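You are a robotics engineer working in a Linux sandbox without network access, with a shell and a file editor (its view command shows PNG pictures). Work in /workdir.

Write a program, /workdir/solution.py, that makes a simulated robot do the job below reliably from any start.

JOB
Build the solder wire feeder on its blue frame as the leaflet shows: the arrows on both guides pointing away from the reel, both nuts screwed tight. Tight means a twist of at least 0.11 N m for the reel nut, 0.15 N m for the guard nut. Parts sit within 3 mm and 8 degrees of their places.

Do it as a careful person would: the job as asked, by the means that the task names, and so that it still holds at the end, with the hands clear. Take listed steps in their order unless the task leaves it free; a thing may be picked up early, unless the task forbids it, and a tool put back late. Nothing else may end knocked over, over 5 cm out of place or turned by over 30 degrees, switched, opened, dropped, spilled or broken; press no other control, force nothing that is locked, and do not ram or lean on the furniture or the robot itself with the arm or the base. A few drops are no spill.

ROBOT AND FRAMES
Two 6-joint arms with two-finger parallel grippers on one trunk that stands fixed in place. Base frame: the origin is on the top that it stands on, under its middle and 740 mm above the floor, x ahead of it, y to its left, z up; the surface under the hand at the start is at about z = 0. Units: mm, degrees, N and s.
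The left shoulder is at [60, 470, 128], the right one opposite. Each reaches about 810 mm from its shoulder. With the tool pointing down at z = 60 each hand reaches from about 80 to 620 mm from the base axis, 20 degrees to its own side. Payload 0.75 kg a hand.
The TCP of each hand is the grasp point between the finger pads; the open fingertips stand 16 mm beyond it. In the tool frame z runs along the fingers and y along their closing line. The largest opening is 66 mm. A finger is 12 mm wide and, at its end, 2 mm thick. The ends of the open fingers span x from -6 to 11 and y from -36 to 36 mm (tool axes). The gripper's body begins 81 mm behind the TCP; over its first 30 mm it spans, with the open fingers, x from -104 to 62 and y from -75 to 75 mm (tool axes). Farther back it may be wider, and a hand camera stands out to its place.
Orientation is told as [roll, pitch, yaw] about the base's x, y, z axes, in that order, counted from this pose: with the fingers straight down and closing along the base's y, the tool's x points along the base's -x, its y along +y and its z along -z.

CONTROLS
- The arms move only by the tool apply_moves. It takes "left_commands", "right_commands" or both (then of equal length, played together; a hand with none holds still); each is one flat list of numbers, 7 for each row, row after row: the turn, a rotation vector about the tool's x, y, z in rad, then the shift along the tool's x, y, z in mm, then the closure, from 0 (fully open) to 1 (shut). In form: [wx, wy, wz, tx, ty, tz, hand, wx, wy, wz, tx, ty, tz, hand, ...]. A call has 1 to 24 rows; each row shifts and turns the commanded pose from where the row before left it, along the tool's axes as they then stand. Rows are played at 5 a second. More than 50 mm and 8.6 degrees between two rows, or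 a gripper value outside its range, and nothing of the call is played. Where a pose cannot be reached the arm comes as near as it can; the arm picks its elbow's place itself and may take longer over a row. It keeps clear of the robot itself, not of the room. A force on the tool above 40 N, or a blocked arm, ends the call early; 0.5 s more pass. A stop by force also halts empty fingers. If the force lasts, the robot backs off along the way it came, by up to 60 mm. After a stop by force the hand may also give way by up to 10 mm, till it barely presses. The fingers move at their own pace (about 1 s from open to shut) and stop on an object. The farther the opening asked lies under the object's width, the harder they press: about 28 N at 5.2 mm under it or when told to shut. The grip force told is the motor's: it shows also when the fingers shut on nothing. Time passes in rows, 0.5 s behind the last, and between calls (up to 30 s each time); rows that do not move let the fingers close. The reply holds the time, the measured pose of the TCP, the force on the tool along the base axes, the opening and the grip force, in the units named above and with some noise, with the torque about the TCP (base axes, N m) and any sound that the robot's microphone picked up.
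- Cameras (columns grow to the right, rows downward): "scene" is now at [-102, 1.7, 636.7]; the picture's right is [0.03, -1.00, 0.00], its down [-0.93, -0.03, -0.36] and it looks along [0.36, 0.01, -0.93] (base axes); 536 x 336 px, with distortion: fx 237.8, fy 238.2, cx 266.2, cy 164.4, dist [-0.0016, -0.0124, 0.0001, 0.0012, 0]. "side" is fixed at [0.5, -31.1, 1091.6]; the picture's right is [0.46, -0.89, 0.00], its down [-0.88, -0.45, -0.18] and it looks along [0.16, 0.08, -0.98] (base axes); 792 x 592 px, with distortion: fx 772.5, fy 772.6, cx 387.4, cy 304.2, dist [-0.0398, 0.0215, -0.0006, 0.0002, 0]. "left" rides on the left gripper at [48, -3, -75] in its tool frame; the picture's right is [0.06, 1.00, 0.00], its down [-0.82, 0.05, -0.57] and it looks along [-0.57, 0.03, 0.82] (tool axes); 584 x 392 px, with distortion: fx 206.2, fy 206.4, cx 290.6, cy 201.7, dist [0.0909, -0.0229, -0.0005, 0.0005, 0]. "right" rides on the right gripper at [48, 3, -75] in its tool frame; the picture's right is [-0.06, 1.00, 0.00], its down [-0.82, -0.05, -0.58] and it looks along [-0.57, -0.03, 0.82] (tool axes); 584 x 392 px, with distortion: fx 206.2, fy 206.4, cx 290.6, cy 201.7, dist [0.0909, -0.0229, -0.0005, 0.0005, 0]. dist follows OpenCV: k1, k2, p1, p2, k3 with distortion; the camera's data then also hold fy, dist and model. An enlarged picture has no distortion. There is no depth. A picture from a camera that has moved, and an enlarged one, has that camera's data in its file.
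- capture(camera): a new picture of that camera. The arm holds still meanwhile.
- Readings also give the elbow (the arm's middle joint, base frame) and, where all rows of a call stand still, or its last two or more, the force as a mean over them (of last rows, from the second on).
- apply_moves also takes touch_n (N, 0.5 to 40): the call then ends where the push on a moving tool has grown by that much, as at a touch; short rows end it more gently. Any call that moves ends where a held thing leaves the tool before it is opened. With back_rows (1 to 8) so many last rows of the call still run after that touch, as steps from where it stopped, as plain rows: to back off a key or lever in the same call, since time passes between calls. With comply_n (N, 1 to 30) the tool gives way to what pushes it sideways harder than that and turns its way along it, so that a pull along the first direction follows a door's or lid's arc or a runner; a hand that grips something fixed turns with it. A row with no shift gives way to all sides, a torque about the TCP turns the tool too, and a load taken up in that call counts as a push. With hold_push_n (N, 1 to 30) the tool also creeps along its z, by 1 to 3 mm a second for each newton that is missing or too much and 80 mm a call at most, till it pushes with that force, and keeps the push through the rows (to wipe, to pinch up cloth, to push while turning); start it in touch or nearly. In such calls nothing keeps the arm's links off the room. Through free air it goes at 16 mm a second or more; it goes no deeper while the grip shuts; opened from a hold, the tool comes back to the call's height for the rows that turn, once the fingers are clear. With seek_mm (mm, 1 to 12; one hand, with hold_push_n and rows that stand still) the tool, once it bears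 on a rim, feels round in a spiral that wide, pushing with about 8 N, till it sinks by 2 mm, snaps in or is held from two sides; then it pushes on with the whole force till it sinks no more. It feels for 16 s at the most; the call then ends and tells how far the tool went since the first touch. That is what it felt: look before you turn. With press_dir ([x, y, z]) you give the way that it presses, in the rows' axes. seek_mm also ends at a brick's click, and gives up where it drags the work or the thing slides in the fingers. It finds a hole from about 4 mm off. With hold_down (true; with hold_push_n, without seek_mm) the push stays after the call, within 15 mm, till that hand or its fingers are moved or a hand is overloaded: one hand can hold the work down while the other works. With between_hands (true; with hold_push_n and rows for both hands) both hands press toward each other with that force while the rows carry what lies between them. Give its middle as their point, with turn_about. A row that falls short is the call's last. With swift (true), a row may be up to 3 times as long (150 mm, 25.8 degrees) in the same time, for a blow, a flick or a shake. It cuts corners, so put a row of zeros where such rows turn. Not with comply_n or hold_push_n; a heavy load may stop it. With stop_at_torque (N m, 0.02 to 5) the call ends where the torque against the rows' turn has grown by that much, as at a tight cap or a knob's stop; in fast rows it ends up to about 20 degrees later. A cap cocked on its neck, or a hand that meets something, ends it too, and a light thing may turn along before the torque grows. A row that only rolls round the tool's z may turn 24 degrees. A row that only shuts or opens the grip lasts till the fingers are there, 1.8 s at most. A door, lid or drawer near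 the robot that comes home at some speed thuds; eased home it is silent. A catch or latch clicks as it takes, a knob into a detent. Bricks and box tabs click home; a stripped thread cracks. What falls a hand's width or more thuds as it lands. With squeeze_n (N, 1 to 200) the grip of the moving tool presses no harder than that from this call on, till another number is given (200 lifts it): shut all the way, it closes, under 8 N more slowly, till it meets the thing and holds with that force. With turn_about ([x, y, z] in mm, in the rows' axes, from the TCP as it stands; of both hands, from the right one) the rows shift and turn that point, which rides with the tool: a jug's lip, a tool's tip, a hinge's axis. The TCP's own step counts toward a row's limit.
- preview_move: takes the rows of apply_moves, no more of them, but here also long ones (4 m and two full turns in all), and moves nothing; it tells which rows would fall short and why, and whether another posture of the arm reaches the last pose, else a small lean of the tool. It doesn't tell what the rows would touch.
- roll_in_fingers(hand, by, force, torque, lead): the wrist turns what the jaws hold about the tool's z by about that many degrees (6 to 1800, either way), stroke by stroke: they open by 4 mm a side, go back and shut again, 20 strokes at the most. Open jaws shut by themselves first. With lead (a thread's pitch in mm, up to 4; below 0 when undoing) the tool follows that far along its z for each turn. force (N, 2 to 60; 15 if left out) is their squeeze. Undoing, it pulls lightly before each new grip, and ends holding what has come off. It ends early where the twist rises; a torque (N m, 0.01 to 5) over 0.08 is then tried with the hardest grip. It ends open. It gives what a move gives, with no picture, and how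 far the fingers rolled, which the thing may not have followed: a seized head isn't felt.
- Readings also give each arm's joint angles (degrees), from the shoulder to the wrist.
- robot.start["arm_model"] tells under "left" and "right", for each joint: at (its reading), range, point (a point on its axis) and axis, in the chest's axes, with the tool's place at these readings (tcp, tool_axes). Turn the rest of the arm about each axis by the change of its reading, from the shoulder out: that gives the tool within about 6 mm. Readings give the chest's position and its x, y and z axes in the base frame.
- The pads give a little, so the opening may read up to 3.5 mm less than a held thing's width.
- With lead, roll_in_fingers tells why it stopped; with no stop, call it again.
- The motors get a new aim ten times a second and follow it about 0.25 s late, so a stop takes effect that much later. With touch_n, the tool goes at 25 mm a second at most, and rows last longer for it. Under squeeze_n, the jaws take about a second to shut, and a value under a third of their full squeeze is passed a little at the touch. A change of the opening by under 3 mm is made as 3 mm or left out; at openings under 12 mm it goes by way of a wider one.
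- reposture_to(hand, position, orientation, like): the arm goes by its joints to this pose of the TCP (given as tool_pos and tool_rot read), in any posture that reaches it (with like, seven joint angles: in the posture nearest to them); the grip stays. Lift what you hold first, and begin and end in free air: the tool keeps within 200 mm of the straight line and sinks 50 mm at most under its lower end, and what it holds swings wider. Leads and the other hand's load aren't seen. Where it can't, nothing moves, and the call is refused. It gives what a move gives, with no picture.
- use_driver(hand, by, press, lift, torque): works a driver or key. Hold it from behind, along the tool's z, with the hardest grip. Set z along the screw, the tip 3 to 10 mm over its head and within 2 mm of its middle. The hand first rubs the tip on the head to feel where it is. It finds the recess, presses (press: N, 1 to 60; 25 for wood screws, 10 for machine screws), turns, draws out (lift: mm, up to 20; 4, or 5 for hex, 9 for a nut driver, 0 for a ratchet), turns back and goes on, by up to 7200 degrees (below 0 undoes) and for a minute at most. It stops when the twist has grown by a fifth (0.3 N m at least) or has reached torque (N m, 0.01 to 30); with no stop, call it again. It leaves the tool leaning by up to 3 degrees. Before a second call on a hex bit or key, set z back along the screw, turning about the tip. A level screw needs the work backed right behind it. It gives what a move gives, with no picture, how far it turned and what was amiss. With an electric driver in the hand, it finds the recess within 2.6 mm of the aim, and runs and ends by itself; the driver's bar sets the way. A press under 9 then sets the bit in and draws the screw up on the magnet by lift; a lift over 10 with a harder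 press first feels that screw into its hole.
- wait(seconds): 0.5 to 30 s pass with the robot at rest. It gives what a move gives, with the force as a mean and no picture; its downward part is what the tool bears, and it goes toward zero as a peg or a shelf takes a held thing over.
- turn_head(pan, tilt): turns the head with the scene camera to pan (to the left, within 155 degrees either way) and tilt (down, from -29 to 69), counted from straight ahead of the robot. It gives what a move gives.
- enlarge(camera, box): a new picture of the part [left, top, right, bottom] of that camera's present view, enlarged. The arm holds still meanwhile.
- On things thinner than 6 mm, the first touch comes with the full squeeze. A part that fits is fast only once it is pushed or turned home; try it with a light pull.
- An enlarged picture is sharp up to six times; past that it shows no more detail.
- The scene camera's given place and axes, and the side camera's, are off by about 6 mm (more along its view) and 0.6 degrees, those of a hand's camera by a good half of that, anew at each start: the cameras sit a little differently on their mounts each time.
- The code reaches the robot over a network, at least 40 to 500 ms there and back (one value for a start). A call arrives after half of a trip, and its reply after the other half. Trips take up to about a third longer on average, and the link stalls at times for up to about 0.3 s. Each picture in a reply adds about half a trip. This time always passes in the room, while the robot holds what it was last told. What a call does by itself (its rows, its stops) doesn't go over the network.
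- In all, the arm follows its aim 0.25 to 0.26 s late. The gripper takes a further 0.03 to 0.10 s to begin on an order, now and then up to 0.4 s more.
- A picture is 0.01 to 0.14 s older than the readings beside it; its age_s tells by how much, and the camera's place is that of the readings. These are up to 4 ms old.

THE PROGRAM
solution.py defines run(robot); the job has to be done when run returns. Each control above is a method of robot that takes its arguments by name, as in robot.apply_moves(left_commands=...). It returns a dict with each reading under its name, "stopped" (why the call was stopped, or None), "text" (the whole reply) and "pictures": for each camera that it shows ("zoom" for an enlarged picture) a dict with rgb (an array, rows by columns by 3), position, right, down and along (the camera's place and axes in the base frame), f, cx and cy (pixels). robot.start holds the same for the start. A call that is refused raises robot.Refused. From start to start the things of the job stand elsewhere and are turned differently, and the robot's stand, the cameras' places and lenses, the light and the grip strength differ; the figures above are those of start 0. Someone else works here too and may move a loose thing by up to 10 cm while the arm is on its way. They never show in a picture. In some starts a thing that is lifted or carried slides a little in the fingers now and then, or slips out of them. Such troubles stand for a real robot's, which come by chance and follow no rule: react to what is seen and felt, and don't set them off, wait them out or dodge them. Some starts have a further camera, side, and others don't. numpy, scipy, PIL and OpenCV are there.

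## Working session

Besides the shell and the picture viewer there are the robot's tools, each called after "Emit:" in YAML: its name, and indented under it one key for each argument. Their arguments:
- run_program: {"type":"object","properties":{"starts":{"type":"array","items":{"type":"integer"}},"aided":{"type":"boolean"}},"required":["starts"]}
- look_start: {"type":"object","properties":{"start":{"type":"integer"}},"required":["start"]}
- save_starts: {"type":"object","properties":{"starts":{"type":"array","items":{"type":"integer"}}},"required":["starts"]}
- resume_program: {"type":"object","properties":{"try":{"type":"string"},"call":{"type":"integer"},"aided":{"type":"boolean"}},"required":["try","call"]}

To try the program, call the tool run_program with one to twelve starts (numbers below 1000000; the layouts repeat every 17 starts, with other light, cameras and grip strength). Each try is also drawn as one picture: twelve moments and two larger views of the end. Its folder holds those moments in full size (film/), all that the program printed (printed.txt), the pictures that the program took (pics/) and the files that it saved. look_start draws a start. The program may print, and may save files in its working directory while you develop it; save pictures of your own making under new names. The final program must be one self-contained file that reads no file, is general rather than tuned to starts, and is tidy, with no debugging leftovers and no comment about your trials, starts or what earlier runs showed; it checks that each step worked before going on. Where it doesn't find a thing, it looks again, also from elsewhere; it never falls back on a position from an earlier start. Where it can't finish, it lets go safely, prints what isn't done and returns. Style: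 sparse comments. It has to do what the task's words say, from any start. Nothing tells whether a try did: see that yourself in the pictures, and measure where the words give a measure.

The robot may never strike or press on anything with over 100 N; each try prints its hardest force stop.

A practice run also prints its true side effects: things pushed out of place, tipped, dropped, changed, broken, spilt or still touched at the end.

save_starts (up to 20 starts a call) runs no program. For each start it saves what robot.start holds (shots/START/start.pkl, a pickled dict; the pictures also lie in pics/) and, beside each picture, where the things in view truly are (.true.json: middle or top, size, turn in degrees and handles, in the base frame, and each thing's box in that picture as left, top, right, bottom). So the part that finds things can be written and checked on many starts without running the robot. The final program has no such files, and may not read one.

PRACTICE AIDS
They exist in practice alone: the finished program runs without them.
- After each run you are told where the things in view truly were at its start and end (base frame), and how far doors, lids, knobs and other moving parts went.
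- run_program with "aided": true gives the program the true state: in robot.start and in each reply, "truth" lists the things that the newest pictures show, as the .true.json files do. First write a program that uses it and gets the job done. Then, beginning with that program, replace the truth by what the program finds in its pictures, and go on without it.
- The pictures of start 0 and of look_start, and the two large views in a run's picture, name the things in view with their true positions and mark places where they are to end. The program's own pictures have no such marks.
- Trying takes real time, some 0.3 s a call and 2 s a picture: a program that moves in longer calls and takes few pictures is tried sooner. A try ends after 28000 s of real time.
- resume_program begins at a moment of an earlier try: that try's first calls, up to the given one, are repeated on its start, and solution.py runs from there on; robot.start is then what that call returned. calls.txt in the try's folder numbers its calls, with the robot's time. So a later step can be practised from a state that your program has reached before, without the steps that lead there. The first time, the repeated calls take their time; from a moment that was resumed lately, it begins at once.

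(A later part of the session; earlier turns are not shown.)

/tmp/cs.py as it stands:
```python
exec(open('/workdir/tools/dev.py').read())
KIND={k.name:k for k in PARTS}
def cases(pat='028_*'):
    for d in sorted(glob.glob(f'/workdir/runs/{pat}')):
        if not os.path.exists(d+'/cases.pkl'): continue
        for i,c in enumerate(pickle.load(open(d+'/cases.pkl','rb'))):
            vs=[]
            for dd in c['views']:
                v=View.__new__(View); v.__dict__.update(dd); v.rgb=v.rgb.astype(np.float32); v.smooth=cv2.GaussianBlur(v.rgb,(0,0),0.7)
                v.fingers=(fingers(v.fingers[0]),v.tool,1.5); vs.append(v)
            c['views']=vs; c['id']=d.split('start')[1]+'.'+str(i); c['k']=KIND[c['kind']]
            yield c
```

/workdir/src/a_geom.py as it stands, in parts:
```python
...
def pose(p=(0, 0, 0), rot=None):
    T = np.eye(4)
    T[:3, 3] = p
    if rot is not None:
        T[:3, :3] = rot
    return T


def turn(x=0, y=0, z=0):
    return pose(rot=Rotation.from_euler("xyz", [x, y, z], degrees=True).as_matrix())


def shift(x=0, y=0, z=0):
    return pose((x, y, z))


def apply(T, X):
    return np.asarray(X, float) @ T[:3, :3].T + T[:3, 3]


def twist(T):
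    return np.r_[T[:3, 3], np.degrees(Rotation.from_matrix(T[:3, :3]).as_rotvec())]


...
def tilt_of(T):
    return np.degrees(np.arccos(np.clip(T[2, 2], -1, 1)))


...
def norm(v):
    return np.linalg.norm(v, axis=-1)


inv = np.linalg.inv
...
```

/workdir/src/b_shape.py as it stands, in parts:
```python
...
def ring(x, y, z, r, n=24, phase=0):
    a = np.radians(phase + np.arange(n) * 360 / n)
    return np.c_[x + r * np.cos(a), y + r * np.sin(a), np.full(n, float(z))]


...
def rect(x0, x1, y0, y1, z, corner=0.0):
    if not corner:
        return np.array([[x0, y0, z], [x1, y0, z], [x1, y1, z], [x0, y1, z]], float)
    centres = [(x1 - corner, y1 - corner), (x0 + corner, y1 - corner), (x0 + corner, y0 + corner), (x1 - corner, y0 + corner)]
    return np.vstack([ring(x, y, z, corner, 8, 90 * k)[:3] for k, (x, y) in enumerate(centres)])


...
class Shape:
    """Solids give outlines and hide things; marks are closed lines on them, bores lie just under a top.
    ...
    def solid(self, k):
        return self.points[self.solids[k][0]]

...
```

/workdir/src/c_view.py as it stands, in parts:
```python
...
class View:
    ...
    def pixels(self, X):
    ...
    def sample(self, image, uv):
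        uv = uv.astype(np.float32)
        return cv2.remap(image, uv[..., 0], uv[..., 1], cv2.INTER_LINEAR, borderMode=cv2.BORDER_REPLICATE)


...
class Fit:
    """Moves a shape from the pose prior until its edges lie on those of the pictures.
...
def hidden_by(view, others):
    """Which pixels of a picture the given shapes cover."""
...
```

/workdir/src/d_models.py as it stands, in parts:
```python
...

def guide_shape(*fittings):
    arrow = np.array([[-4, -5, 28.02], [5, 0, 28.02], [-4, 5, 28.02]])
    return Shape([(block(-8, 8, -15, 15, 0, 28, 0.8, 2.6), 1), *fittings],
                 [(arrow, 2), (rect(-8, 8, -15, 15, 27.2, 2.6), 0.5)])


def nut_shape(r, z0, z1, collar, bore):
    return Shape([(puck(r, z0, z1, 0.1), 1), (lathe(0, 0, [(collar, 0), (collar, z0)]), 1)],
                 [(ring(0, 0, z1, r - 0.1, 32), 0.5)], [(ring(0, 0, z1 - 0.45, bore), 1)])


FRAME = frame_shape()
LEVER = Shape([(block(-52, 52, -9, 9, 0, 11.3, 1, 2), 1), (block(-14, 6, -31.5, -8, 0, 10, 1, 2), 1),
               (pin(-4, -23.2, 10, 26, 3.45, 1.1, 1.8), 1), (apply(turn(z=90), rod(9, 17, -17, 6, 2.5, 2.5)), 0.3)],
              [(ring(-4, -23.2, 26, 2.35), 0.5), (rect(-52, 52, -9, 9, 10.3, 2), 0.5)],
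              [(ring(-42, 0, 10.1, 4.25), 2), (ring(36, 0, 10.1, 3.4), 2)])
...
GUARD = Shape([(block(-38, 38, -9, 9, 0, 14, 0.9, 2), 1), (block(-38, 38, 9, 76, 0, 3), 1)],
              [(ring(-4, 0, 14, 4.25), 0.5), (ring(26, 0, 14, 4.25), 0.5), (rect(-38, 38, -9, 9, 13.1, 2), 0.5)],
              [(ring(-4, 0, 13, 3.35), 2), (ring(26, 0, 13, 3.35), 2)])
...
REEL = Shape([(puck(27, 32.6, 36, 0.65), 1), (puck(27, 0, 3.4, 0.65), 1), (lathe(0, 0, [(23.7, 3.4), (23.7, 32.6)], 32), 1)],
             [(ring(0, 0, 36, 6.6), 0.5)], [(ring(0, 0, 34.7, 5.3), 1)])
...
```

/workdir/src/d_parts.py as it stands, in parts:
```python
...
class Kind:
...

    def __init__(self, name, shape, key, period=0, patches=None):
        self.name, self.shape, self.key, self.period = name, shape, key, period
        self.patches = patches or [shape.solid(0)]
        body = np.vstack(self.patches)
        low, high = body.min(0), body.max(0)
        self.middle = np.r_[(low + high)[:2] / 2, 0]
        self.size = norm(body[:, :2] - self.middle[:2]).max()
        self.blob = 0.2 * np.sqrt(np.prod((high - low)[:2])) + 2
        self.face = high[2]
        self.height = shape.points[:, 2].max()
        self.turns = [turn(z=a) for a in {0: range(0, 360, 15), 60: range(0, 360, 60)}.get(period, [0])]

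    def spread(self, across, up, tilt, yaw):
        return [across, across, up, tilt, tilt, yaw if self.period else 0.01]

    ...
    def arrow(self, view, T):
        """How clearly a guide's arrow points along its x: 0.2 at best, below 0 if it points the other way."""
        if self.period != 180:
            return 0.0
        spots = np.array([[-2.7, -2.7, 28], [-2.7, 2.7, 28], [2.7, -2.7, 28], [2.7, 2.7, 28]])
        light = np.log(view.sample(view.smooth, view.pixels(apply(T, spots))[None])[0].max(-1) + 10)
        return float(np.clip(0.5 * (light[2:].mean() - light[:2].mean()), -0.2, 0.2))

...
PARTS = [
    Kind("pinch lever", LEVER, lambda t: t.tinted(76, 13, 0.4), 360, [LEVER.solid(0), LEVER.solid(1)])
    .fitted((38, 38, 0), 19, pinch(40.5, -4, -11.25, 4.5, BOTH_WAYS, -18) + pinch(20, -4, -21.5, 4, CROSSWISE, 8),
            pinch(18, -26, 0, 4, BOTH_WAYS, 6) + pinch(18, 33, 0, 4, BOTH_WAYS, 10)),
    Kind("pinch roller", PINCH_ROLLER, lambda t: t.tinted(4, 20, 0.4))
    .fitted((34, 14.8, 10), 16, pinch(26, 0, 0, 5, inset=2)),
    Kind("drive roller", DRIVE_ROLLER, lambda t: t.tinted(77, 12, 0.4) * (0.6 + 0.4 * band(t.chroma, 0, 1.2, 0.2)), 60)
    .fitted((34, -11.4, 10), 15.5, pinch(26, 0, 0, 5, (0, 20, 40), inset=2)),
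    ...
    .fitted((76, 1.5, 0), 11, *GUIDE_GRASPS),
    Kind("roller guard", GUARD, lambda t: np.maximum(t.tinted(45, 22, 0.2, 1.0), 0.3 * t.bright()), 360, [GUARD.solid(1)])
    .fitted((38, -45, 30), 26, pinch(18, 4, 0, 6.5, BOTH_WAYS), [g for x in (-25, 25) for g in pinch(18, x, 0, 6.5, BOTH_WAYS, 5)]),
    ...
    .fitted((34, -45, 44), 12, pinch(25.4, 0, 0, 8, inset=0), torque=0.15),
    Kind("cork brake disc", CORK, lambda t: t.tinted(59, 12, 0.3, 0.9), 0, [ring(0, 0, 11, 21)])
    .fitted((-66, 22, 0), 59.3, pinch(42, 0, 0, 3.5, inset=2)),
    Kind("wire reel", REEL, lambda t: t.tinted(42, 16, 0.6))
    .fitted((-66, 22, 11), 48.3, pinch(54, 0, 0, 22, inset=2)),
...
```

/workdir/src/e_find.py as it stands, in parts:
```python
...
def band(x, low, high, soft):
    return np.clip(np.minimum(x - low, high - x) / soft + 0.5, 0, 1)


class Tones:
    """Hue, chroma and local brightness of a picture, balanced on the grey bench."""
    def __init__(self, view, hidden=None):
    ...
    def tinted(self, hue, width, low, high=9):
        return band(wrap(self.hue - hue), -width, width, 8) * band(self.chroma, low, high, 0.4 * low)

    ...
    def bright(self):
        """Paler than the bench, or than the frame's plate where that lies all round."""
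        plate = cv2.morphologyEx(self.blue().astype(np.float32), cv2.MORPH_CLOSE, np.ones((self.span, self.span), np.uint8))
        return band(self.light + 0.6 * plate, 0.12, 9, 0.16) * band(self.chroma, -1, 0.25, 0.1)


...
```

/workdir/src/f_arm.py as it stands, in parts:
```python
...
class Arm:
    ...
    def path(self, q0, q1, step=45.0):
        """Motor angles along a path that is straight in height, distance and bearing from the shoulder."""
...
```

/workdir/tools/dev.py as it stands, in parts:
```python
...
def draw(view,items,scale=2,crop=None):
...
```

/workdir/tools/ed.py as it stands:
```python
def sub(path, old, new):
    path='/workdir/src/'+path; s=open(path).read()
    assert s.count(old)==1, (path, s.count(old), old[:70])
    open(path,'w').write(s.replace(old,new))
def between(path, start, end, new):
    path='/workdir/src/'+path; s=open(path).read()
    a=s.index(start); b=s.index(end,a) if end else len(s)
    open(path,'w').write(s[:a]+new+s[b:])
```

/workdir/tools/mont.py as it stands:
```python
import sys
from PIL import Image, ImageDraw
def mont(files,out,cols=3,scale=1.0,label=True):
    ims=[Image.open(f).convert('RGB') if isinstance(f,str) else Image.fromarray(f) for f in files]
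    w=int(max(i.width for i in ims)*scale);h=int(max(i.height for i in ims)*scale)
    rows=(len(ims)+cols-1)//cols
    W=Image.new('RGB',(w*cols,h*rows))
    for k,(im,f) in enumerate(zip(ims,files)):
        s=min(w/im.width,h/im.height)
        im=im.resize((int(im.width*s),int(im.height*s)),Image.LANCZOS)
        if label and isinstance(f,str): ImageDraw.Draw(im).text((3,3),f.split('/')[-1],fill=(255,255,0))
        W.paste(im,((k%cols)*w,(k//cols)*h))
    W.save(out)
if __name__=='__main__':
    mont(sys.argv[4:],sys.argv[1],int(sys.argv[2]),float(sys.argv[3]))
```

View /tmp/m.png

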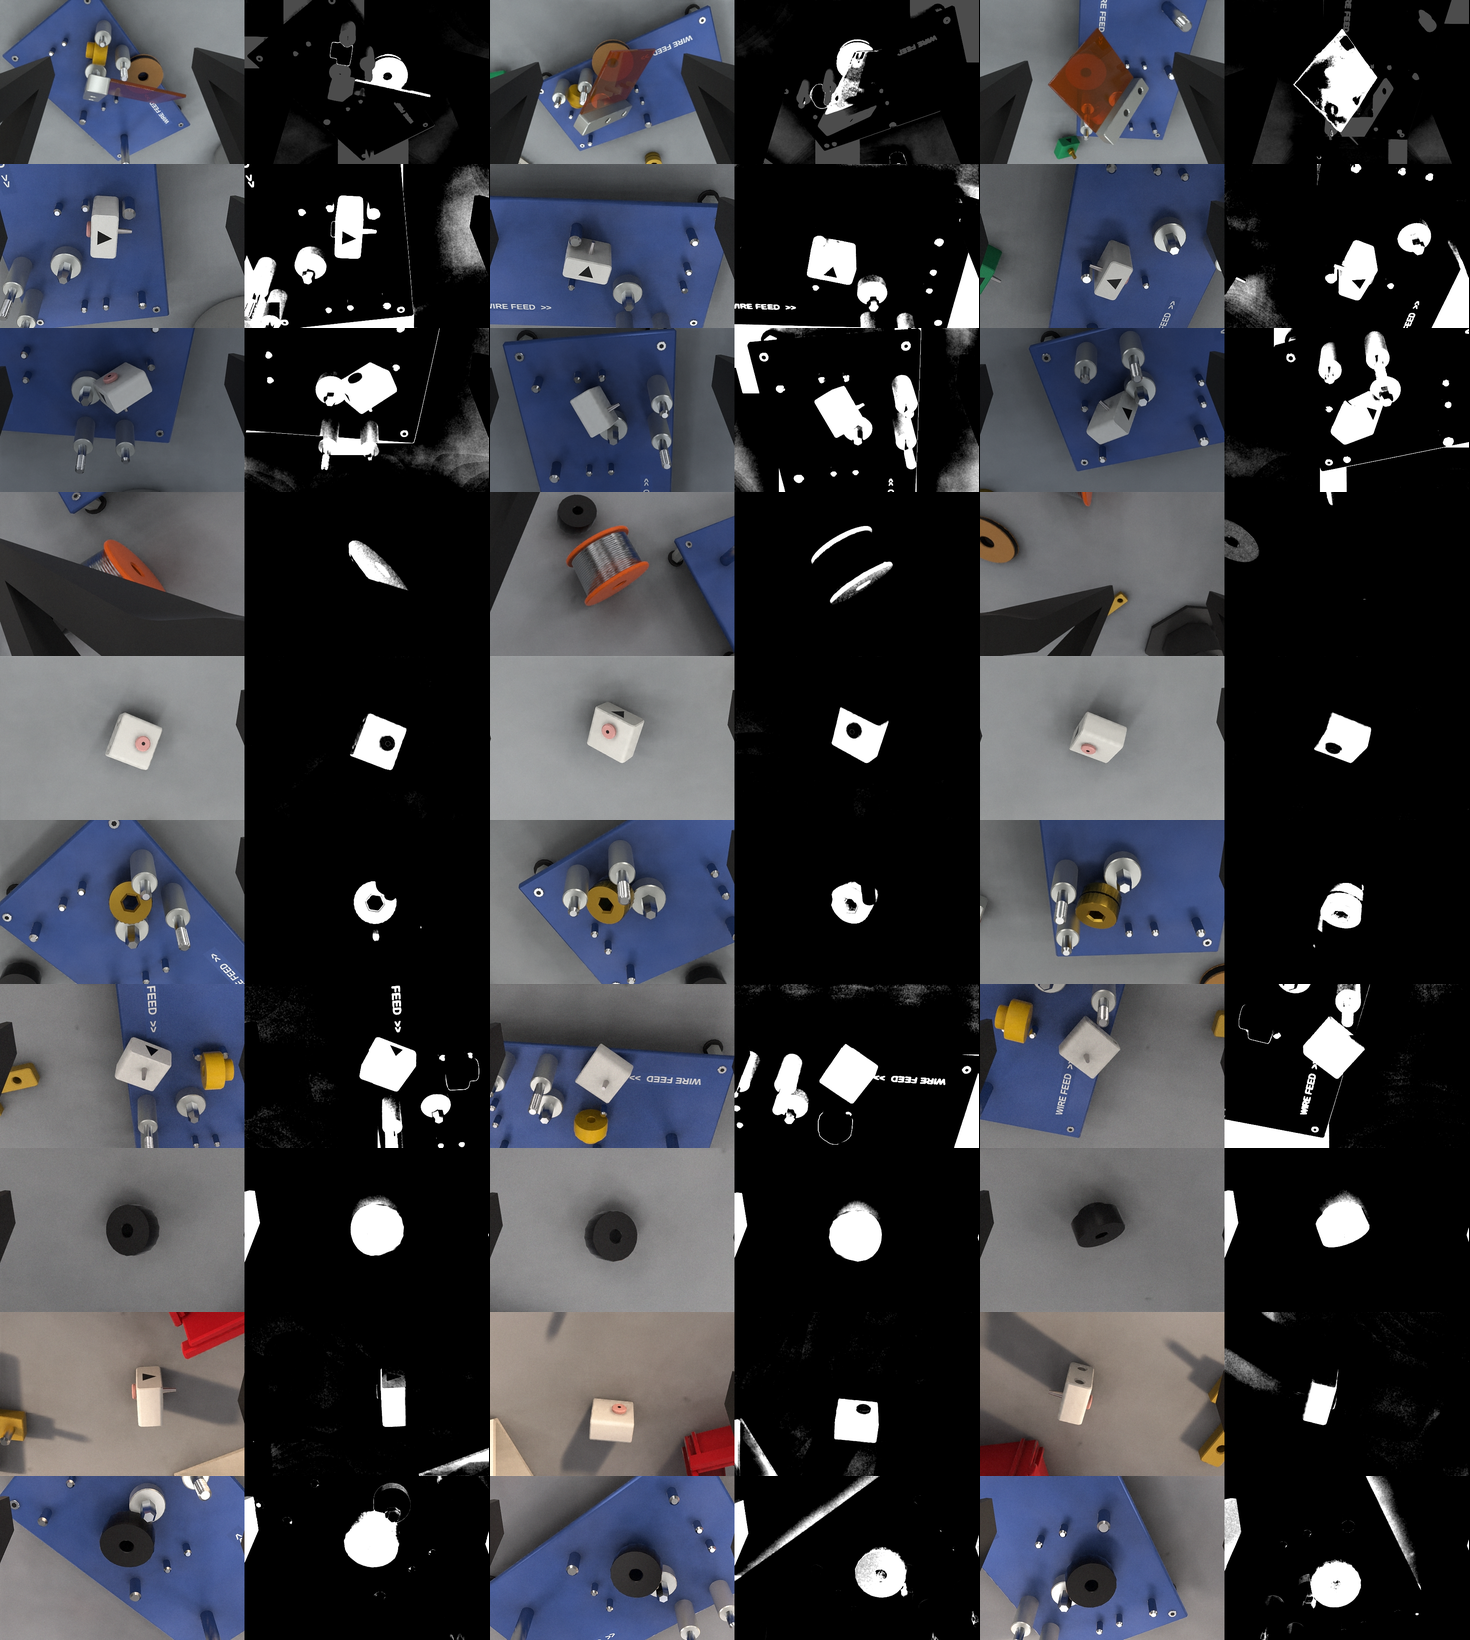

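```bash
cd /workdir; python3 - <<'EOF'
import sys; sys.path.insert(0,'/workdir/tools')
from ed import *
sub('e_find.py','''cv2.MORPH_CLOSE, np.ones((self.span, self.span), np.uint8))''','''cv2.MORPH_CLOSE, np.ones((self.span, self.span)), borderValue=0)''')
between('d_parts.py','    def __init__(self, name','    def spread(','''    def __init__(self, name, shape, key, period=0, patches=None, coloured=(0,), reversible=False):
        self.name, self.shape, self.key, self.period, self.reversible = name, shape, key, period, reversible
        self.body = Shape([(shape.solid(k), 1) for k in coloured])
        self.patches = patches or [shape.solid(k) for k in coloured]
        face = np.vstack(self.patches)
        low, high = face.min(0), face.max(0)
        self.middle = np.r_[(low + high)[:2] / 2, 0]
        self.size = norm(face[:, :2] - self.middle[:2]).max()
        self.blob = 0.2 * np.sqrt(np.prod((high - low)[:2])) + 2
        self.face = high[2]
        self.height = shape.points[:, 2].max()
        self.turns = [turn(z=a) for a in {0: range(0, 360, 15), 60: range(0, 360, 60)}.get(period, [0])]

''')
sub('d_parts.py','''360, [LEVER.solid(0), LEVER.solid(1)])''','''360, coloured=(0, 1))''')
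sub('d_parts.py','''t.tinted(4, 20, 0.4))''','''t.tinted(4, 20, 0.4), reversible=True)''')
sub('d_parts.py','''band(t.chroma, 0, 1.2, 0.2)), 60)''','''band(t.chroma, 0, 1.2, 0.2)), 60,
         reversible=True)''')
sub('d_parts.py','''360, [GUARD.solid(1)])''','''360, coloured=(1,))''')
sub('d_parts.py','''0, [ring(0, 0, 11, 21)])''','''0, [ring(0, 0, 11, 21)], reversible=True)''')
sub('d_parts.py','''t.tinted(42, 16, 0.6))''','''t.tinted(42, 16, 0.6), 0, [REEL.solid(0)], (0, 1), reversible=True)''')
sub('d_parts.py','''        if self.period != 180:
            return 0.0
''','''        if self.period != 180 or (view.pose - T)[:3, 3] @ T[:3, 2] < 0.3 * norm((view.pose - T)[:3, 3]):
            return 0.0
''')
EOF
cat > /tmp/tum.py <<'EOF'
def attitudes(kind):
    """Turns some 15 degrees apart that stand for all the ways a part can lie."""
    angles = [(bearing, tilt, spin) for tilt in range(0, 91 if kind.reversible else 181, 15)
              for bearing in np.linspace(0, 360, int(24 * np.sin(np.radians(tilt))) + 1, endpoint=False)
              for spin in range(0, 360 if kind.period > 60 else kind.period + 1, 15)]
    return Rotation.from_euler("ZYZ", angles, degrees=True)


def stain(kind, view, known):
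    """Where a part's colour shows in a picture; less so on known things of the same colour."""
    key = kind.key(Tones(view, hidden_by(view, [view.fingers])))
    for shape, T, _ in [view.fingers, *known]:
        covered = hidden_by(view, [(shape, T, 2.5)]) > 0
        if covered.any() and key[covered].mean() > 0.25:
            key[covered] *= 0.4
    return key.astype(np.float32)


def tumbled(kind, views, point, known):
    """The quality and pose of a part that lies any way up near point, from views from several sides."""
    stains = {view: stain(kind, view, known) for view in views}

    def covered(X, blur):
        return np.array([view.sample(cv2.GaussianBlur(key, (0, 0), blur * view.f[0] / norm(view.pose[:3, 3] - point)), view.pixels(X))
                         for view, key in stains.items()])

    steps = np.linspace(-1, 1, 31) * (kind.size + 22)
    grid = point + np.stack(np.meshgrid(steps, steps, steps), -1).reshape(31, -1, 3)
    hull = (0.1 + covered(grid, 2)).prod(0) * (grid[..., 2] > 0)
    core = grid.reshape(-1, 3)[((0.1 + covered(grid, kind.blob)).prod(0) / (1 + (norm(grid - point) / 60) ** 2)).argmax()]
    weights = hull ** 2 * (norm(grid - core) < 1.5 * kind.size)
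    centre = np.average(grid.reshape(-1, 3), axis=0, weights=weights.ravel())

    skin = kind.body.skin
    middle, turns = skin.mean(0), attitudes(kind)
    X = centre + (skin[::len(skin) // 80 + 1] - middle) @ turns.as_matrix().transpose(0, 2, 1)
    merits = covered(X, 2).mean((0, 2))
    others = [thing for thing in known]
    fits = []
    while len(fits) < 30 and merits.max() > 0:
        R = turns[merits.argmax()]
        T = pose(centre, R.as_matrix()) @ shift(*-middle)
        apart = (turns * R.inv()).magnitude() if kind.period > 60 else np.arccos((turns.apply([0, 0, 1]) @ T[:3, 2]).clip(-1, 1))
        merits[apart < 0.4] = 0
        for reach in ((6, 3), (3, 1.5)):
            fit = Fit(kind.shape, views, T, kind.spread(6, 6, 12, 12), T @ shift(*middle), others, reach, stains.get)
            T = fit.pose
        fits.append(fit)

    def rated(fit):
        own = [Fit(kind.shape, [view], fit.pose, kind.spread(1, 1, 1, 1), others=others, reach=(1.5, 0.7), key=stains.get) for view in views]
        arrow = np.mean([kind.arrow(view, f.pose) for view, f in zip(views, own)])
        return np.mean([f.score for f in own]) + 0.3 * covered(apply(fit.pose, skin)[None], 1).mean() + arrow, fit.pose

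    return centre, sorted((rated(fit) for fit in sorted(fits, key=lambda f: -f.score)[:12]), key=lambda r: -r[0])
EOF
cat > /tmp/c3.py <<'EOF'
exec(open('/tmp/cs.py').read()); exec(open('/tmp/tum.py').read())
POSTS=Shape([(FRAME.solid(k),0) for k in range(1,len(FRAME.solids))])
part=int(sys.argv[1]); res={}
for i,c in enumerate(cases()):
    if (sys.argv[2:] and c['id'] not in sys.argv[2:]) or (not sys.argv[2:] and i%2!=part): continue
    k=c['k']; t0=time.time()
    known=[(POSTS,c['frame'],1.0)]
    centre,fs=tumbled(k,c['views'][1:],c['guess'],known)
    q,T=fs[0]; tt=c['truth']['tilt']; tt=min(tt,180-tt) if k.reversible else tt; mt=tilt_of(T); mt=min(mt,180-mt) if k.reversible else mt
    def same(A,B):
        D=inv(A)@B
        return (norm(twist(D)[3:]) if k.period>60 else min(tilt_of(D),180-tilt_of(D)) if k.reversible else tilt_of(D))<15
    q2=next((f[0] for f in fs if not same(f[1],T)),0)
    print(c['id'],k.name,f'q {q:.2f} next {q2:.2f} tilt {mt:.0f}/{tt}','BAD' if abs(mt-tt)>6 else '', 'low',apply(T,k.body.points)[:,2].min().round(1),'centre err',(centre-apply(T,k.body.skin.mean(0))).round(),f'{time.time()-t0:.0f}s',flush=True)
    res[c['id']]=T
    cv2.imwrite(f'/tmp/tum_{c["id"]}.png',np.hstack([draw(v,[(k.shape,T,known)],1) for v in c['views'][1:]])[...,::-1])
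pickle.dump(res,open(f'/tmp/tum{part}.pkl','wb'))
EOF
export OMP_NUM_THREADS=1; python3 /tmp/c3.py 0 > /tmp/a.txt 2>&1 & python3 /tmp/c3.py 1 > /tmp/b.txt 2>&1; wait; cat /tmp/a.txt /tmp/b.txt | sort -k2,3
```

```text
1.0 cork brake disc q 0.95 next 0.00 tilt 1/0  low 33.1 centre err [0. 0. 0.] 2s
13.1 cork brake disc q 0.86 next 0.52 tilt 0/0  low 1.5 centre err [-1.  0.  6.] 2s
14.0 cork brake disc q 0.85 next 0.51 tilt 1/0  low 4.3 centre err [-0.  0.  4.] 2s
6.0 cork brake disc q 0.87 next 0.55 tilt 2/0  low 1.8 centre err [1. 1. 5.] 2s
8.3 cork brake disc q 0.92 next 0.00 tilt 1/2  low 43.4 centre err [-0.  0. -2.] 3s
10.2 drive roller q 0.84 next 0.54 tilt 0/0  low -0.7 centre err [-0. -0.  4.] 3s
13.2 drive roller q 0.87 next 0.49 tilt 26/25  low 32.4 centre err [ 3.  2. -0.] 2s
4.1 drive roller q 0.91 next 0.56 tilt 1/0  low 0.1 centre err [ 0. -0.  4.] 2s
5.2 drive roller q 0.82 next 0.51 tilt 0/0  low -0.3 centre err [-0.  0.  4.] 2s
7.0 drive roller q 0.94 next 0.52 tilt 89/90  low -0.4 centre err [ 1. -2.  2.] 2s
8.0 drive roller q 0.89 next 0.54 tilt 0/0  low 0.7 centre err [-1. -0.  4.] 2s
1.2 guard nut q 0.69 next 0.40 tilt 91/90  low 32.7 centre err [3. 3. 2.] 2s
11.5 guard nut q 0.58 next 0.46 tilt 147/148  low 32.5 centre err [1. 0. 4.] 2s
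14.1 guard nut q 0.84 next 0.50 tilt 90/90  low 32.6 centre err [ 0. -2.  0.] 2s
2.1 guard nut q 0.61 next 0.46 tilt 179/180  low 32.3 centre err [-1. -5.  3.] 2s
4.3 guard nut q 0.59 next 0.55 tilt 11/180 BAD low -0.7 centre err [-1.  1.  3.] 2s
5.0 guard nut q 0.56 next 0.39 tilt 89/90  low 0.3 centre err [-2. -2.  3.] 2s
7.1 guard nut q 0.76 next 0.49 tilt 93/90  low 0.5 centre err [ 2. -2.  1.] 2s
10.0 inlet guide q 1.28 next 1.01 tilt 0/0  low 32.4 centre err [-2.  1. -4.] 3s
11.0 inlet guide q 0.97 next 0.88 tilt 67/65  low 32.5 centre err [ 1. -3.  0.] 3s
13.0 inlet guide q 0.55 next 0.54 tilt 122/90 BAD low 0.6 centre err [ 1.  5. -2.] 3s
14.2 inlet guide q 0.66 next 0.65 tilt 76/77  low 21.4 centre err [-2. -1.  5.] 2s
6.1 inlet guide q 0.86 next 0.74 tilt 90/90  low -0.3 centre err [-0.  1.  9.] 3s
1.1 outlet guide q 0.59 next 0.56 tilt 94/90  low 3.0 centre err [-0. -1.  4.] 3s
11.3 outlet guide q 1.02 next 0.80 tilt 90/90  low 31.6 centre err [-0.  0.  4.] 3s
14.4 outlet guide q 0.92 next 0.77 tilt 69/69  low 32.2 centre err [-2. -0.  3.] 3s
2.2 outlet guide q 1.03 next 0.70 tilt 0/0  low 32.8 centre err [-0.  0.  1.] 3s
5.1 outlet guide q 0.96 next 0.66 tilt 0/0  low 31.9 centre err [ 0. -0. -1.] 3s
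7.3 outlet guide q 1.05 next 0.73 tilt 1/0  low -0.1 centre err [-1. -1.  3.] 3s
10.3 pinch lever q 0.76 next 0.72 tilt 173/4 BAD low 41.0 centre err [ 3. -4. -5.] 3s
2.4 pinch lever q 0.88 next 0.77 tilt 25/24  low 0.5 centre err [-2. -0. -1.] 3s
4.2 pinch lever q 0.66 next 0.60 tilt 131/0 BAD low -3.4 centre err [ 2. -1. -1.] 3s
8.2 pinch lever q 0.87 next 0.78 tilt 7/0 BAD low 27.1 centre err [-1. -3.  0.] 3s
1.4 pinch roller q 0.97 next 0.62 tilt 1/0  low 0.7 centre err [-5. -3. -3.] 2s
10.1 pinch roller q 0.96 next 0.47 tilt 89/90  low 32.5 centre err [1. 1. 3.] 2s
11.4 pinch roller q 0.95 next 0.61 tilt 0/0  low 32.3 centre err [ -0.  -1. -11.] 2s
2.3 pinch roller q 0.89 next 0.46 tilt 90/90  low -0.0 centre err [-1. -1.  5.] 2s
5.3 pinch roller q 0.88 next 0.50 tilt 90/90  low 31.9 centre err [-0.  2.  3.] 2s
7.2 pinch roller q 1.05 next 0.49 tilt 90/90  low 0.7 centre err [-0. -0.  4.] 2s
8.4 pinch roller q 0.98 next 0.48 tilt 0/0  low 0.3 centre err [-3. -2. -0.] 2s
14.3 reel nut q 0.90 next 0.58 tilt 39/40  low 2.3 centre err [-1. -0. -2.] 2s
6.2 reel nut q 0.73 next 0.57 tilt 2/180 BAD low 0.7 centre err [2. 3. 7.] 2s
8.1 reel nut q 0.69 next 0.51 tilt 19/11 BAD low 35.2 centre err [1. 0. 1.] 2s
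1.3 roller guard q 0.25 next 0.25 tilt 87/49 BAD low -7.1 centre err [-4.  1. -5.] 3s
11.2 roller guard q 0.34 next 0.33 tilt 83/0 BAD low -36.0 centre err [3. 3. 8.] 3s
2.0 roller guard q 0.42 next 0.38 tilt 147/21 BAD low 21.9 centre err [-4. -4. -0.] 3s
11.1 wire reel q 0.24 next 0.09 tilt 86/90  low 7.7 centre err [-10.  -8.  -6.] 2s
3.0 wire reel q 0.84 next 0.35 tilt 0/0  low -0.3 centre err [-1. -0. 11.] 2s
4.0 wire reel q 0.87 next 0.38 tilt 0/0  low 0.5 centre err [-1. -1. 11.] 2s
5.4 wire reel q 0.87 next 0.37 tilt 0/0  low 1.3 centre err [ 1.  0. 11.] 3s
```

```bash
cd /workdir; python3 tools/mont.py /tmp/m.png 1 0.62 /tmp/tum_{4.3,6.2,13.0,1.1,4.2,11.2,2.0}.png
```

```text
(no output)
```

View /tmp/m.png

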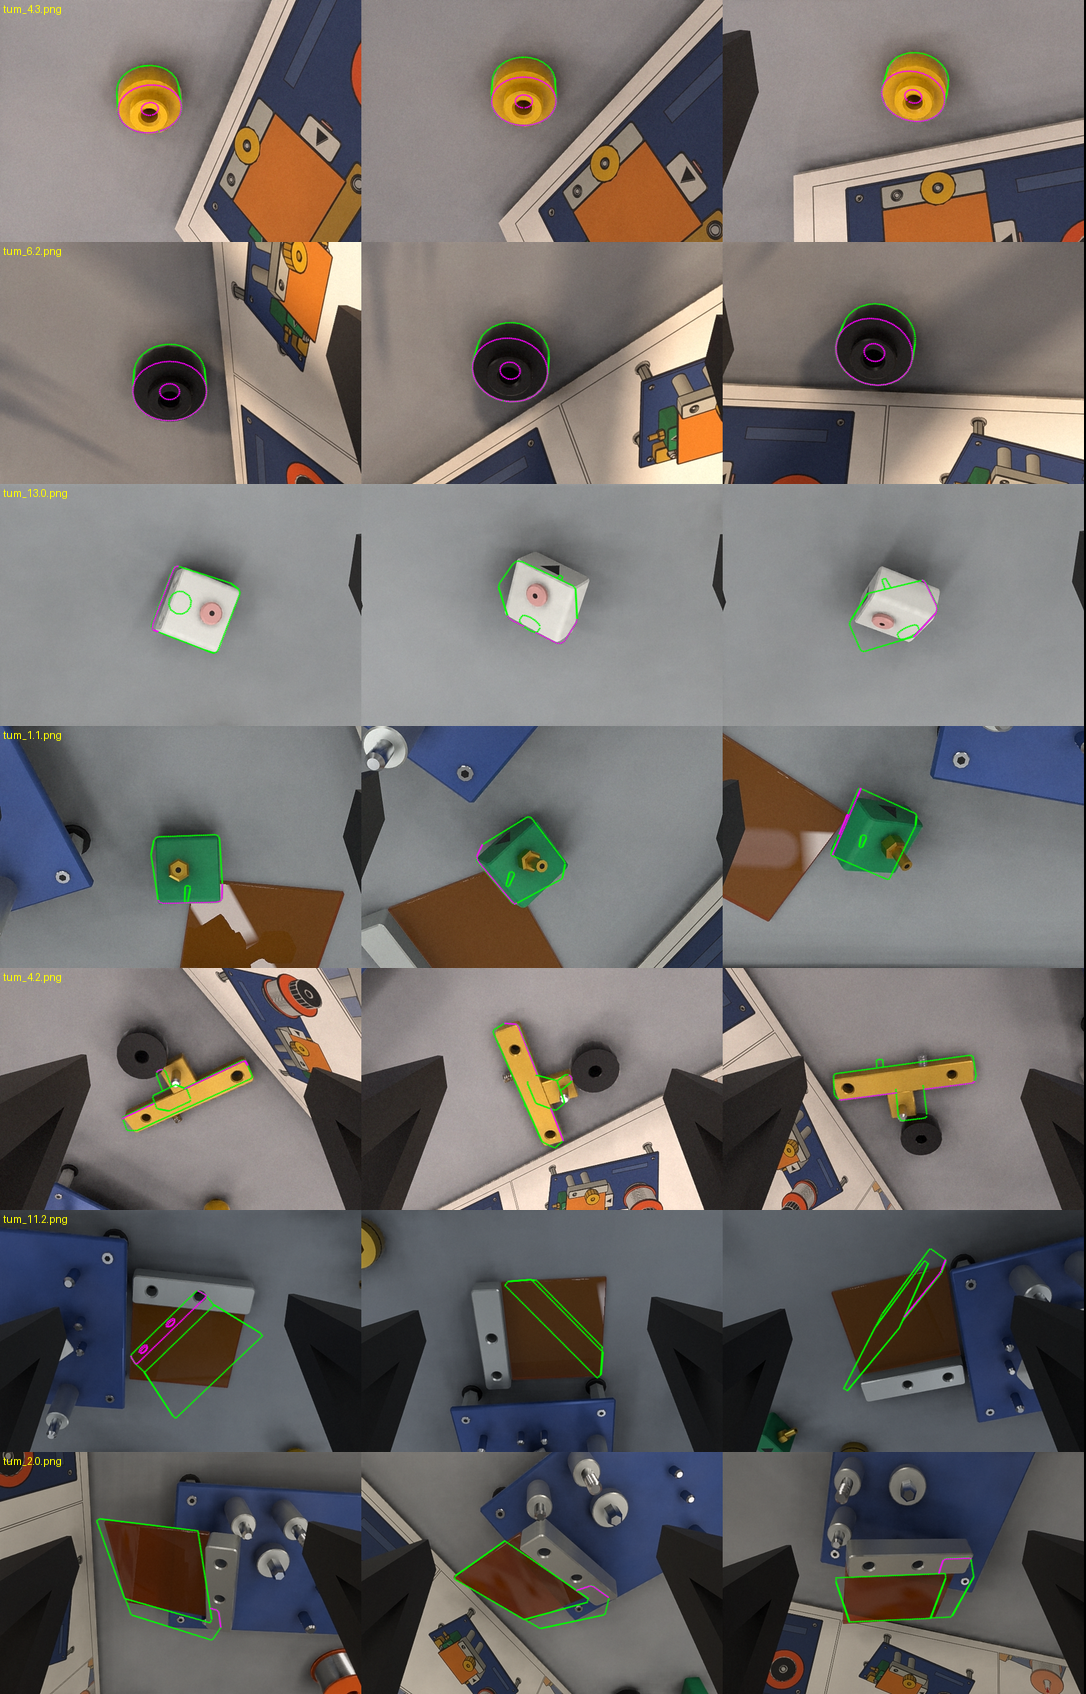

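```bash
cd /workdir; python3 - <<'EOF'
import sys; sys.path.insert(0,'/workdir/tools')
from ed import *
sub('d_models.py','''def guide_shape(*fittings):''','''def underside(*holes):
    return [(ring(x, y, -0.02, r), 2) for x, y, r in holes]


def guide_shape(*fittings):''')
sub('d_models.py','''[(arrow, 2), (rect(-8, 8, -15, 15, 27.2, 2.6), 0.5)])''','''[(arrow, 2), (rect(-8, 8, -15, 15, 27.2, 2.6), 0.5), *underside((0, -8.8, 3), (0, 8.8, 3))])''')
sub('d_models.py','''                 [(ring(0, 0, z1, r - 0.1, 32), 0.5)], [(ring(0, 0, z1 - 0.45, bore), 1)])''','''                 [(ring(0, 0, z1, r - 0.1, 32), 0.5), (ring(0, 0, z0 - 0.02, r - 0.4, 32), 0.5), *underside((0, 0, bore))],
                 [(ring(0, 0, z1 - 0.45, bore), 1)])''')
sub('d_models.py','''(rect(-52, 52, -9, 9, 10.3, 2), 0.5)],''','''(rect(-52, 52, -9, 9, 10.3, 2), 0.5), *underside((-42, 0, 4.5), (36, 0, 3.6))],''')
EOF
cat > /tmp/tum.py <<'EOF'
def attitudes(kind):
    """Turns some 15 degrees apart that stand for all the ways a part can lie."""
    angles = [(bearing, tilt, spin) for tilt in range(0, 91 if kind.reversible else 181, 15)
              for bearing in np.linspace(0, 360, int(24 * np.sin(np.radians(tilt))) + 1, endpoint=False)
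              for spin in range(0, 360 if kind.period > 60 else kind.period + 1, 15)]
    return Rotation.from_euler("ZYZ", angles, degrees=True)


class Stain:
    """Where a part's colour shows in a picture; less so on known things of the same colour."""

    def __init__(self, kind, view, known):
        self.kind, self.view = kind, view
        self.key = kind.key(Tones(view, hidden_by(view, [view.fingers]))).astype(np.float32)
        for shape, T, _ in [view.fingers, *known]:
            covered = hidden_by(view, [(shape, T, 2.5)]) > 0
            if covered.any() and self.key[covered].mean() > 0.25:
                self.key[covered] *= 0.4
        self.small = cv2.resize(self.key, None, fx=0.25, fy=0.25, interpolation=cv2.INTER_AREA)

    def at(self, X, blur):
        scale = self.view.f[0] / norm(self.view.pose[:3, 3] - X.mean((0, 1)))
        return self.view.sample(cv2.GaussianBlur(self.key, (0, 0), blur * scale), self.view.pixels(X))

    def overlap(self, T):
        """How much better the colour fills the part's outline than a rim round it."""
        inner = np.zeros(self.small.shape, np.uint8)
        uv = ((self.view.pixels(apply(T, self.kind.body.points)) - 1.5) * 4).astype(np.int32)
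        for index, _ in self.kind.body.solids:
            cv2.fillConvexPoly(inner, cv2.convexHull(uv[index]), 1, shift=4)
        rim = cv2.dilate(inner, np.ones((7, 7), np.uint8)) - inner
        return cv2.mean(self.small, inner)[0] - cv2.mean(self.small, rim)[0]


def tumbled(kind, views, point, known):
    """The quality and pose of a part that lies any way up near point, from views from several sides."""
    stains = {view: Stain(kind, view, known) for view in views}
    steps = np.linspace(-1, 1, 31) * (kind.size + 22)
    grid = point + np.stack(np.meshgrid(steps, steps, steps), -1).reshape(31, -1, 3)
    hull, core = (np.prod([0.1 + stain.at(grid, blur) for stain in stains.values()], axis=0) for blur in (2, kind.blob))
    core = grid.reshape(-1, 3)[(core / (1 + (norm(grid - point) / 60) ** 2)).argmax()]
    weights = hull ** 2 * (norm(grid - core) < 1.5 * kind.size)
    centre = np.average(grid.reshape(-1, 3), axis=0, weights=weights.ravel())

    def overlap(T):
        return np.mean([stain.overlap(T) for stain in stains.values()])

    def nudged(T):
        for step in (4, 4, 2):
            T = max((shift(*d) @ T for d in step * np.vstack([np.zeros(3), np.eye(3), -np.eye(3)])), key=overlap)
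        return T

    def fitted(T):
        for reach in ((5, 2.5), (2.5, 1.2)):
            fit = Fit(kind.shape, views, T, kind.spread(4, 4, 8, 8), T @ shift(*middle), known, reach, lambda view: stains[view].key)
            T = fit.pose
        return fit.score + 0.4 * overlap(T), T

    def rated(T):
        own = [Fit(kind.shape, [view], T, kind.spread(0.7, 0.7, 0.7, 0.7), others=known, reach=(1.5, 0.7)) for view in views]
        sunk = max(-3 - apply(T, kind.body.points)[:, 2].min(), 0)
        return np.mean([fit.score + kind.arrow(view, fit.pose) for view, fit in zip(views, own)]) + 0.4 * overlap(T) - 0.02 * sunk, T

    middle, turns = kind.body.skin.mean(0), attitudes(kind)
    poses = [pose(centre, R) @ shift(*-middle) for R in turns.as_matrix()]
    merits = np.array([overlap(T) for T in poses])
    fits = []
    while len(fits) < 40 and merits.max() > -1:
        k = merits.argmax()
        apart = (turns * turns[k].inv()).magnitude() if kind.period > 60 else norm(turns.apply([0, 0, 1]) - poses[k][:3, 2])
        merits[apart < 0.4] = -1
        fits.append(fitted(nudged(poses[k])))
    best = max(fits, key=lambda f: f[0])[1]
    fits += [fitted(nudged(best @ shift(*middle) @ turn(*angles) @ shift(*-middle))) for angles in itertools.product(range(0, 360, 90), (0, 180), (0, 180))]
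    return centre, sorted((rated(T) for _, T in sorted(fits, key=lambda f: -f[0])[:16]), key=lambda r: -r[0])
EOF
export OMP_NUM_THREADS=1; python3 /tmp/c3.py 0 > /tmp/a.txt 2>&1 & python3 /tmp/c3.py 1 > /tmp/b.txt 2>&1; wait; cat /tmp/a.txt /tmp/b.txt | sort -k2,3 | sed 's/centre err.*\]//'
```

```text
1.0 cork brake disc q 1.10 next 0.00 tilt 0/0  low 33.2  3s
13.1 cork brake disc q 1.02 next 0.00 tilt 0/0  low 1.5  3s
14.0 cork brake disc q 1.00 next 0.00 tilt 1/0  low 4.4  3s
6.0 cork brake disc q 1.02 next 0.00 tilt 2/0  low 1.8  3s
8.3 cork brake disc q 1.06 next 0.00 tilt 1/2  low 43.4  4s
10.2 drive roller q 0.96 next 0.61 tilt 0/0  low -0.8  3s
13.2 drive roller q 0.97 next 0.57 tilt 27/25  low 32.3  3s
4.1 drive roller q 1.04 next 0.67 tilt 0/0  low 0.2  3s
5.2 drive roller q 0.94 next 0.60 tilt 0/0  low -0.3  3s
7.0 drive roller q 1.07 next 0.60 tilt 89/90  low -0.4  3s
8.0 drive roller q 1.00 next 0.64 tilt 0/0  low 0.7  4s
1.2 guard nut q 0.85 next 0.56 tilt 90/90  low 32.9  4s
11.5 guard nut q 0.78 next 0.75 tilt 149/148  low 32.5  4s
14.1 guard nut q 0.97 next 0.67 tilt 90/90  low 32.6  4s
2.1 guard nut q 0.95 next 0.85 tilt 0/180 BAD low 32.3  4s
4.3 guard nut q 0.89 next 0.85 tilt 1/180 BAD low 0.6  4s
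5.0 guard nut q 0.65 next 0.54 tilt 90/90  low 0.5  4s
7.1 guard nut q 0.87 next 0.56 tilt 93/90  low 0.4  4s
10.0 inlet guide q 1.41 next 0.88 tilt 0/0  low 32.5  5s
11.0 inlet guide q 1.10 next 0.89 tilt 67/65  low 32.5  5s
13.0 inlet guide q 1.09 next 0.88 tilt 90/90  low 0.9  5s
14.2 inlet guide q 0.98 next 0.97 tilt 103/77 BAD low 33.5  5s
6.1 inlet guide q 1.04 next 0.84 tilt 90/90  low -0.1  5s
1.1 outlet guide q 1.10 next 0.91 tilt 90/90  low 1.0  5s
11.3 outlet guide q 1.19 next 0.79 tilt 90/90  low 31.6  5s
14.4 outlet guide q 1.10 next 0.78 tilt 69/69  low 32.2  5s
2.2 outlet guide q 1.19 next 0.72 tilt 0/0  low 32.7  5s
5.1 outlet guide q 1.13 next 0.67 tilt 0/0  low 31.9  5s
7.3 outlet guide q 1.19 next 0.69 tilt 1/0  low -0.2  5s
10.3 pinch lever q 1.02 next 0.77 tilt 3/4  low 42.4  5s
2.4 pinch lever q 1.04 next 0.81 tilt 25/24  low 0.4  6s
4.2 pinch lever q 0.99 next 0.72 tilt 1/0  low -0.8  5s
8.2 pinch lever q 1.05 next 0.86 tilt 0/0  low 31.2  6s
1.4 pinch roller q 1.06 next 0.62 tilt 0/0  low 0.9  3s
10.1 pinch roller q 1.07 next 0.00 tilt 90/90  low 32.5  3s
11.4 pinch roller q 1.02 next 0.52 tilt 0/0  low 32.3  3s
2.3 pinch roller q 0.99 next 0.56 tilt 90/90  low -0.0  3s
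5.3 pinch roller q 1.00 next 0.00 tilt 90/90  low 32.0  3s
7.2 pinch roller q 1.15 next 0.55 tilt 90/90  low 0.7  3s
8.4 pinch roller q 1.08 next 0.46 tilt 1/0  low 0.4  3s
14.3 reel nut q 0.99 next 0.62 tilt 39/40  low 2.1  4s
6.2 reel nut q 0.76 next 0.74 tilt 1/180 BAD low 0.8  4s
8.1 reel nut q 1.01 next 0.69 tilt 11/11  low 36.8  5s
1.3 roller guard q 0.30 next 0.17 tilt 136/49 BAD low -3.0  5s
11.2 roller guard q 1.00 next 0.79 tilt 1/0  low -0.9  5s
2.0 roller guard q 0.72 next 0.66 tilt 151/21 BAD low 21.1  5s
11.1 wire reel q 0.16 next 0.07 tilt 84/90 BAD low 1.7  3s
3.0 wire reel q 1.05 next 0.42 tilt 0/0  low -0.5  3s
4.0 wire reel q 1.08 next 0.38 tilt 0/0  low 0.5  4s
5.4 wire reel q 1.07 next 0.38 tilt 0/0  low 1.3  4s
```

```bash
cd /workdir; cat > /tmp/c4.py <<'EOF'
exec(open('/tmp/cs.py').read())
res={**pickle.load(open('/tmp/tum0.pkl','rb')),**pickle.load(open('/tmp/tum1.pkl','rb'))}
ims=[]
for c in cases():
    if c['id'] in sys.argv[1:]:
        T=res[c['id']]; k=c['k']
        for v in c['views'][1:]:
            uv=v.pixels(apply(T,k.shape.points)); m=(uv.min(0)+uv.max(0))/2; h=np.ptp(uv,axis=0).max()/2+12
            box=np.clip([m[0]-h,m[1]-h,m[0]+h,m[1]+h],0,[584,392,584,392])
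            for items in ([],[(k.shape,T)]): ims.append(cv2.resize(draw(v,items,3,box),(240,240)))
        print(c['id'],[(v.pose[:3,3]-T[:3,3]).round() for v in c['views'][1:]])
mont(ims,'/tmp/m.png',6,1)
EOF
python3 /tmp/c4.py 2.1 4.3 6.2 2.0 14.2
```

```text
14.2 [array([111.,  20., 198.]), array([-34., 137., 201.]), array([-122.,  -29.,  198.])]
2.0 [array([  41., -114.,  170.]), array([ -36., -100.,  170.]), array([-88., -37., 175.])]
2.1 [array([107., -50., 201.]), array([ -27., -121.,  203.]), array([-117.,   33.,  202.])]
4.3 [array([-28., 124., 227.]), array([-60., 102., 218.]), array([-113.,   49.,  233.])]
6.2 [array([ 18., 142., 226.]), array([-84.,  90., 219.]), array([-122.,   25.,  228.])]
```

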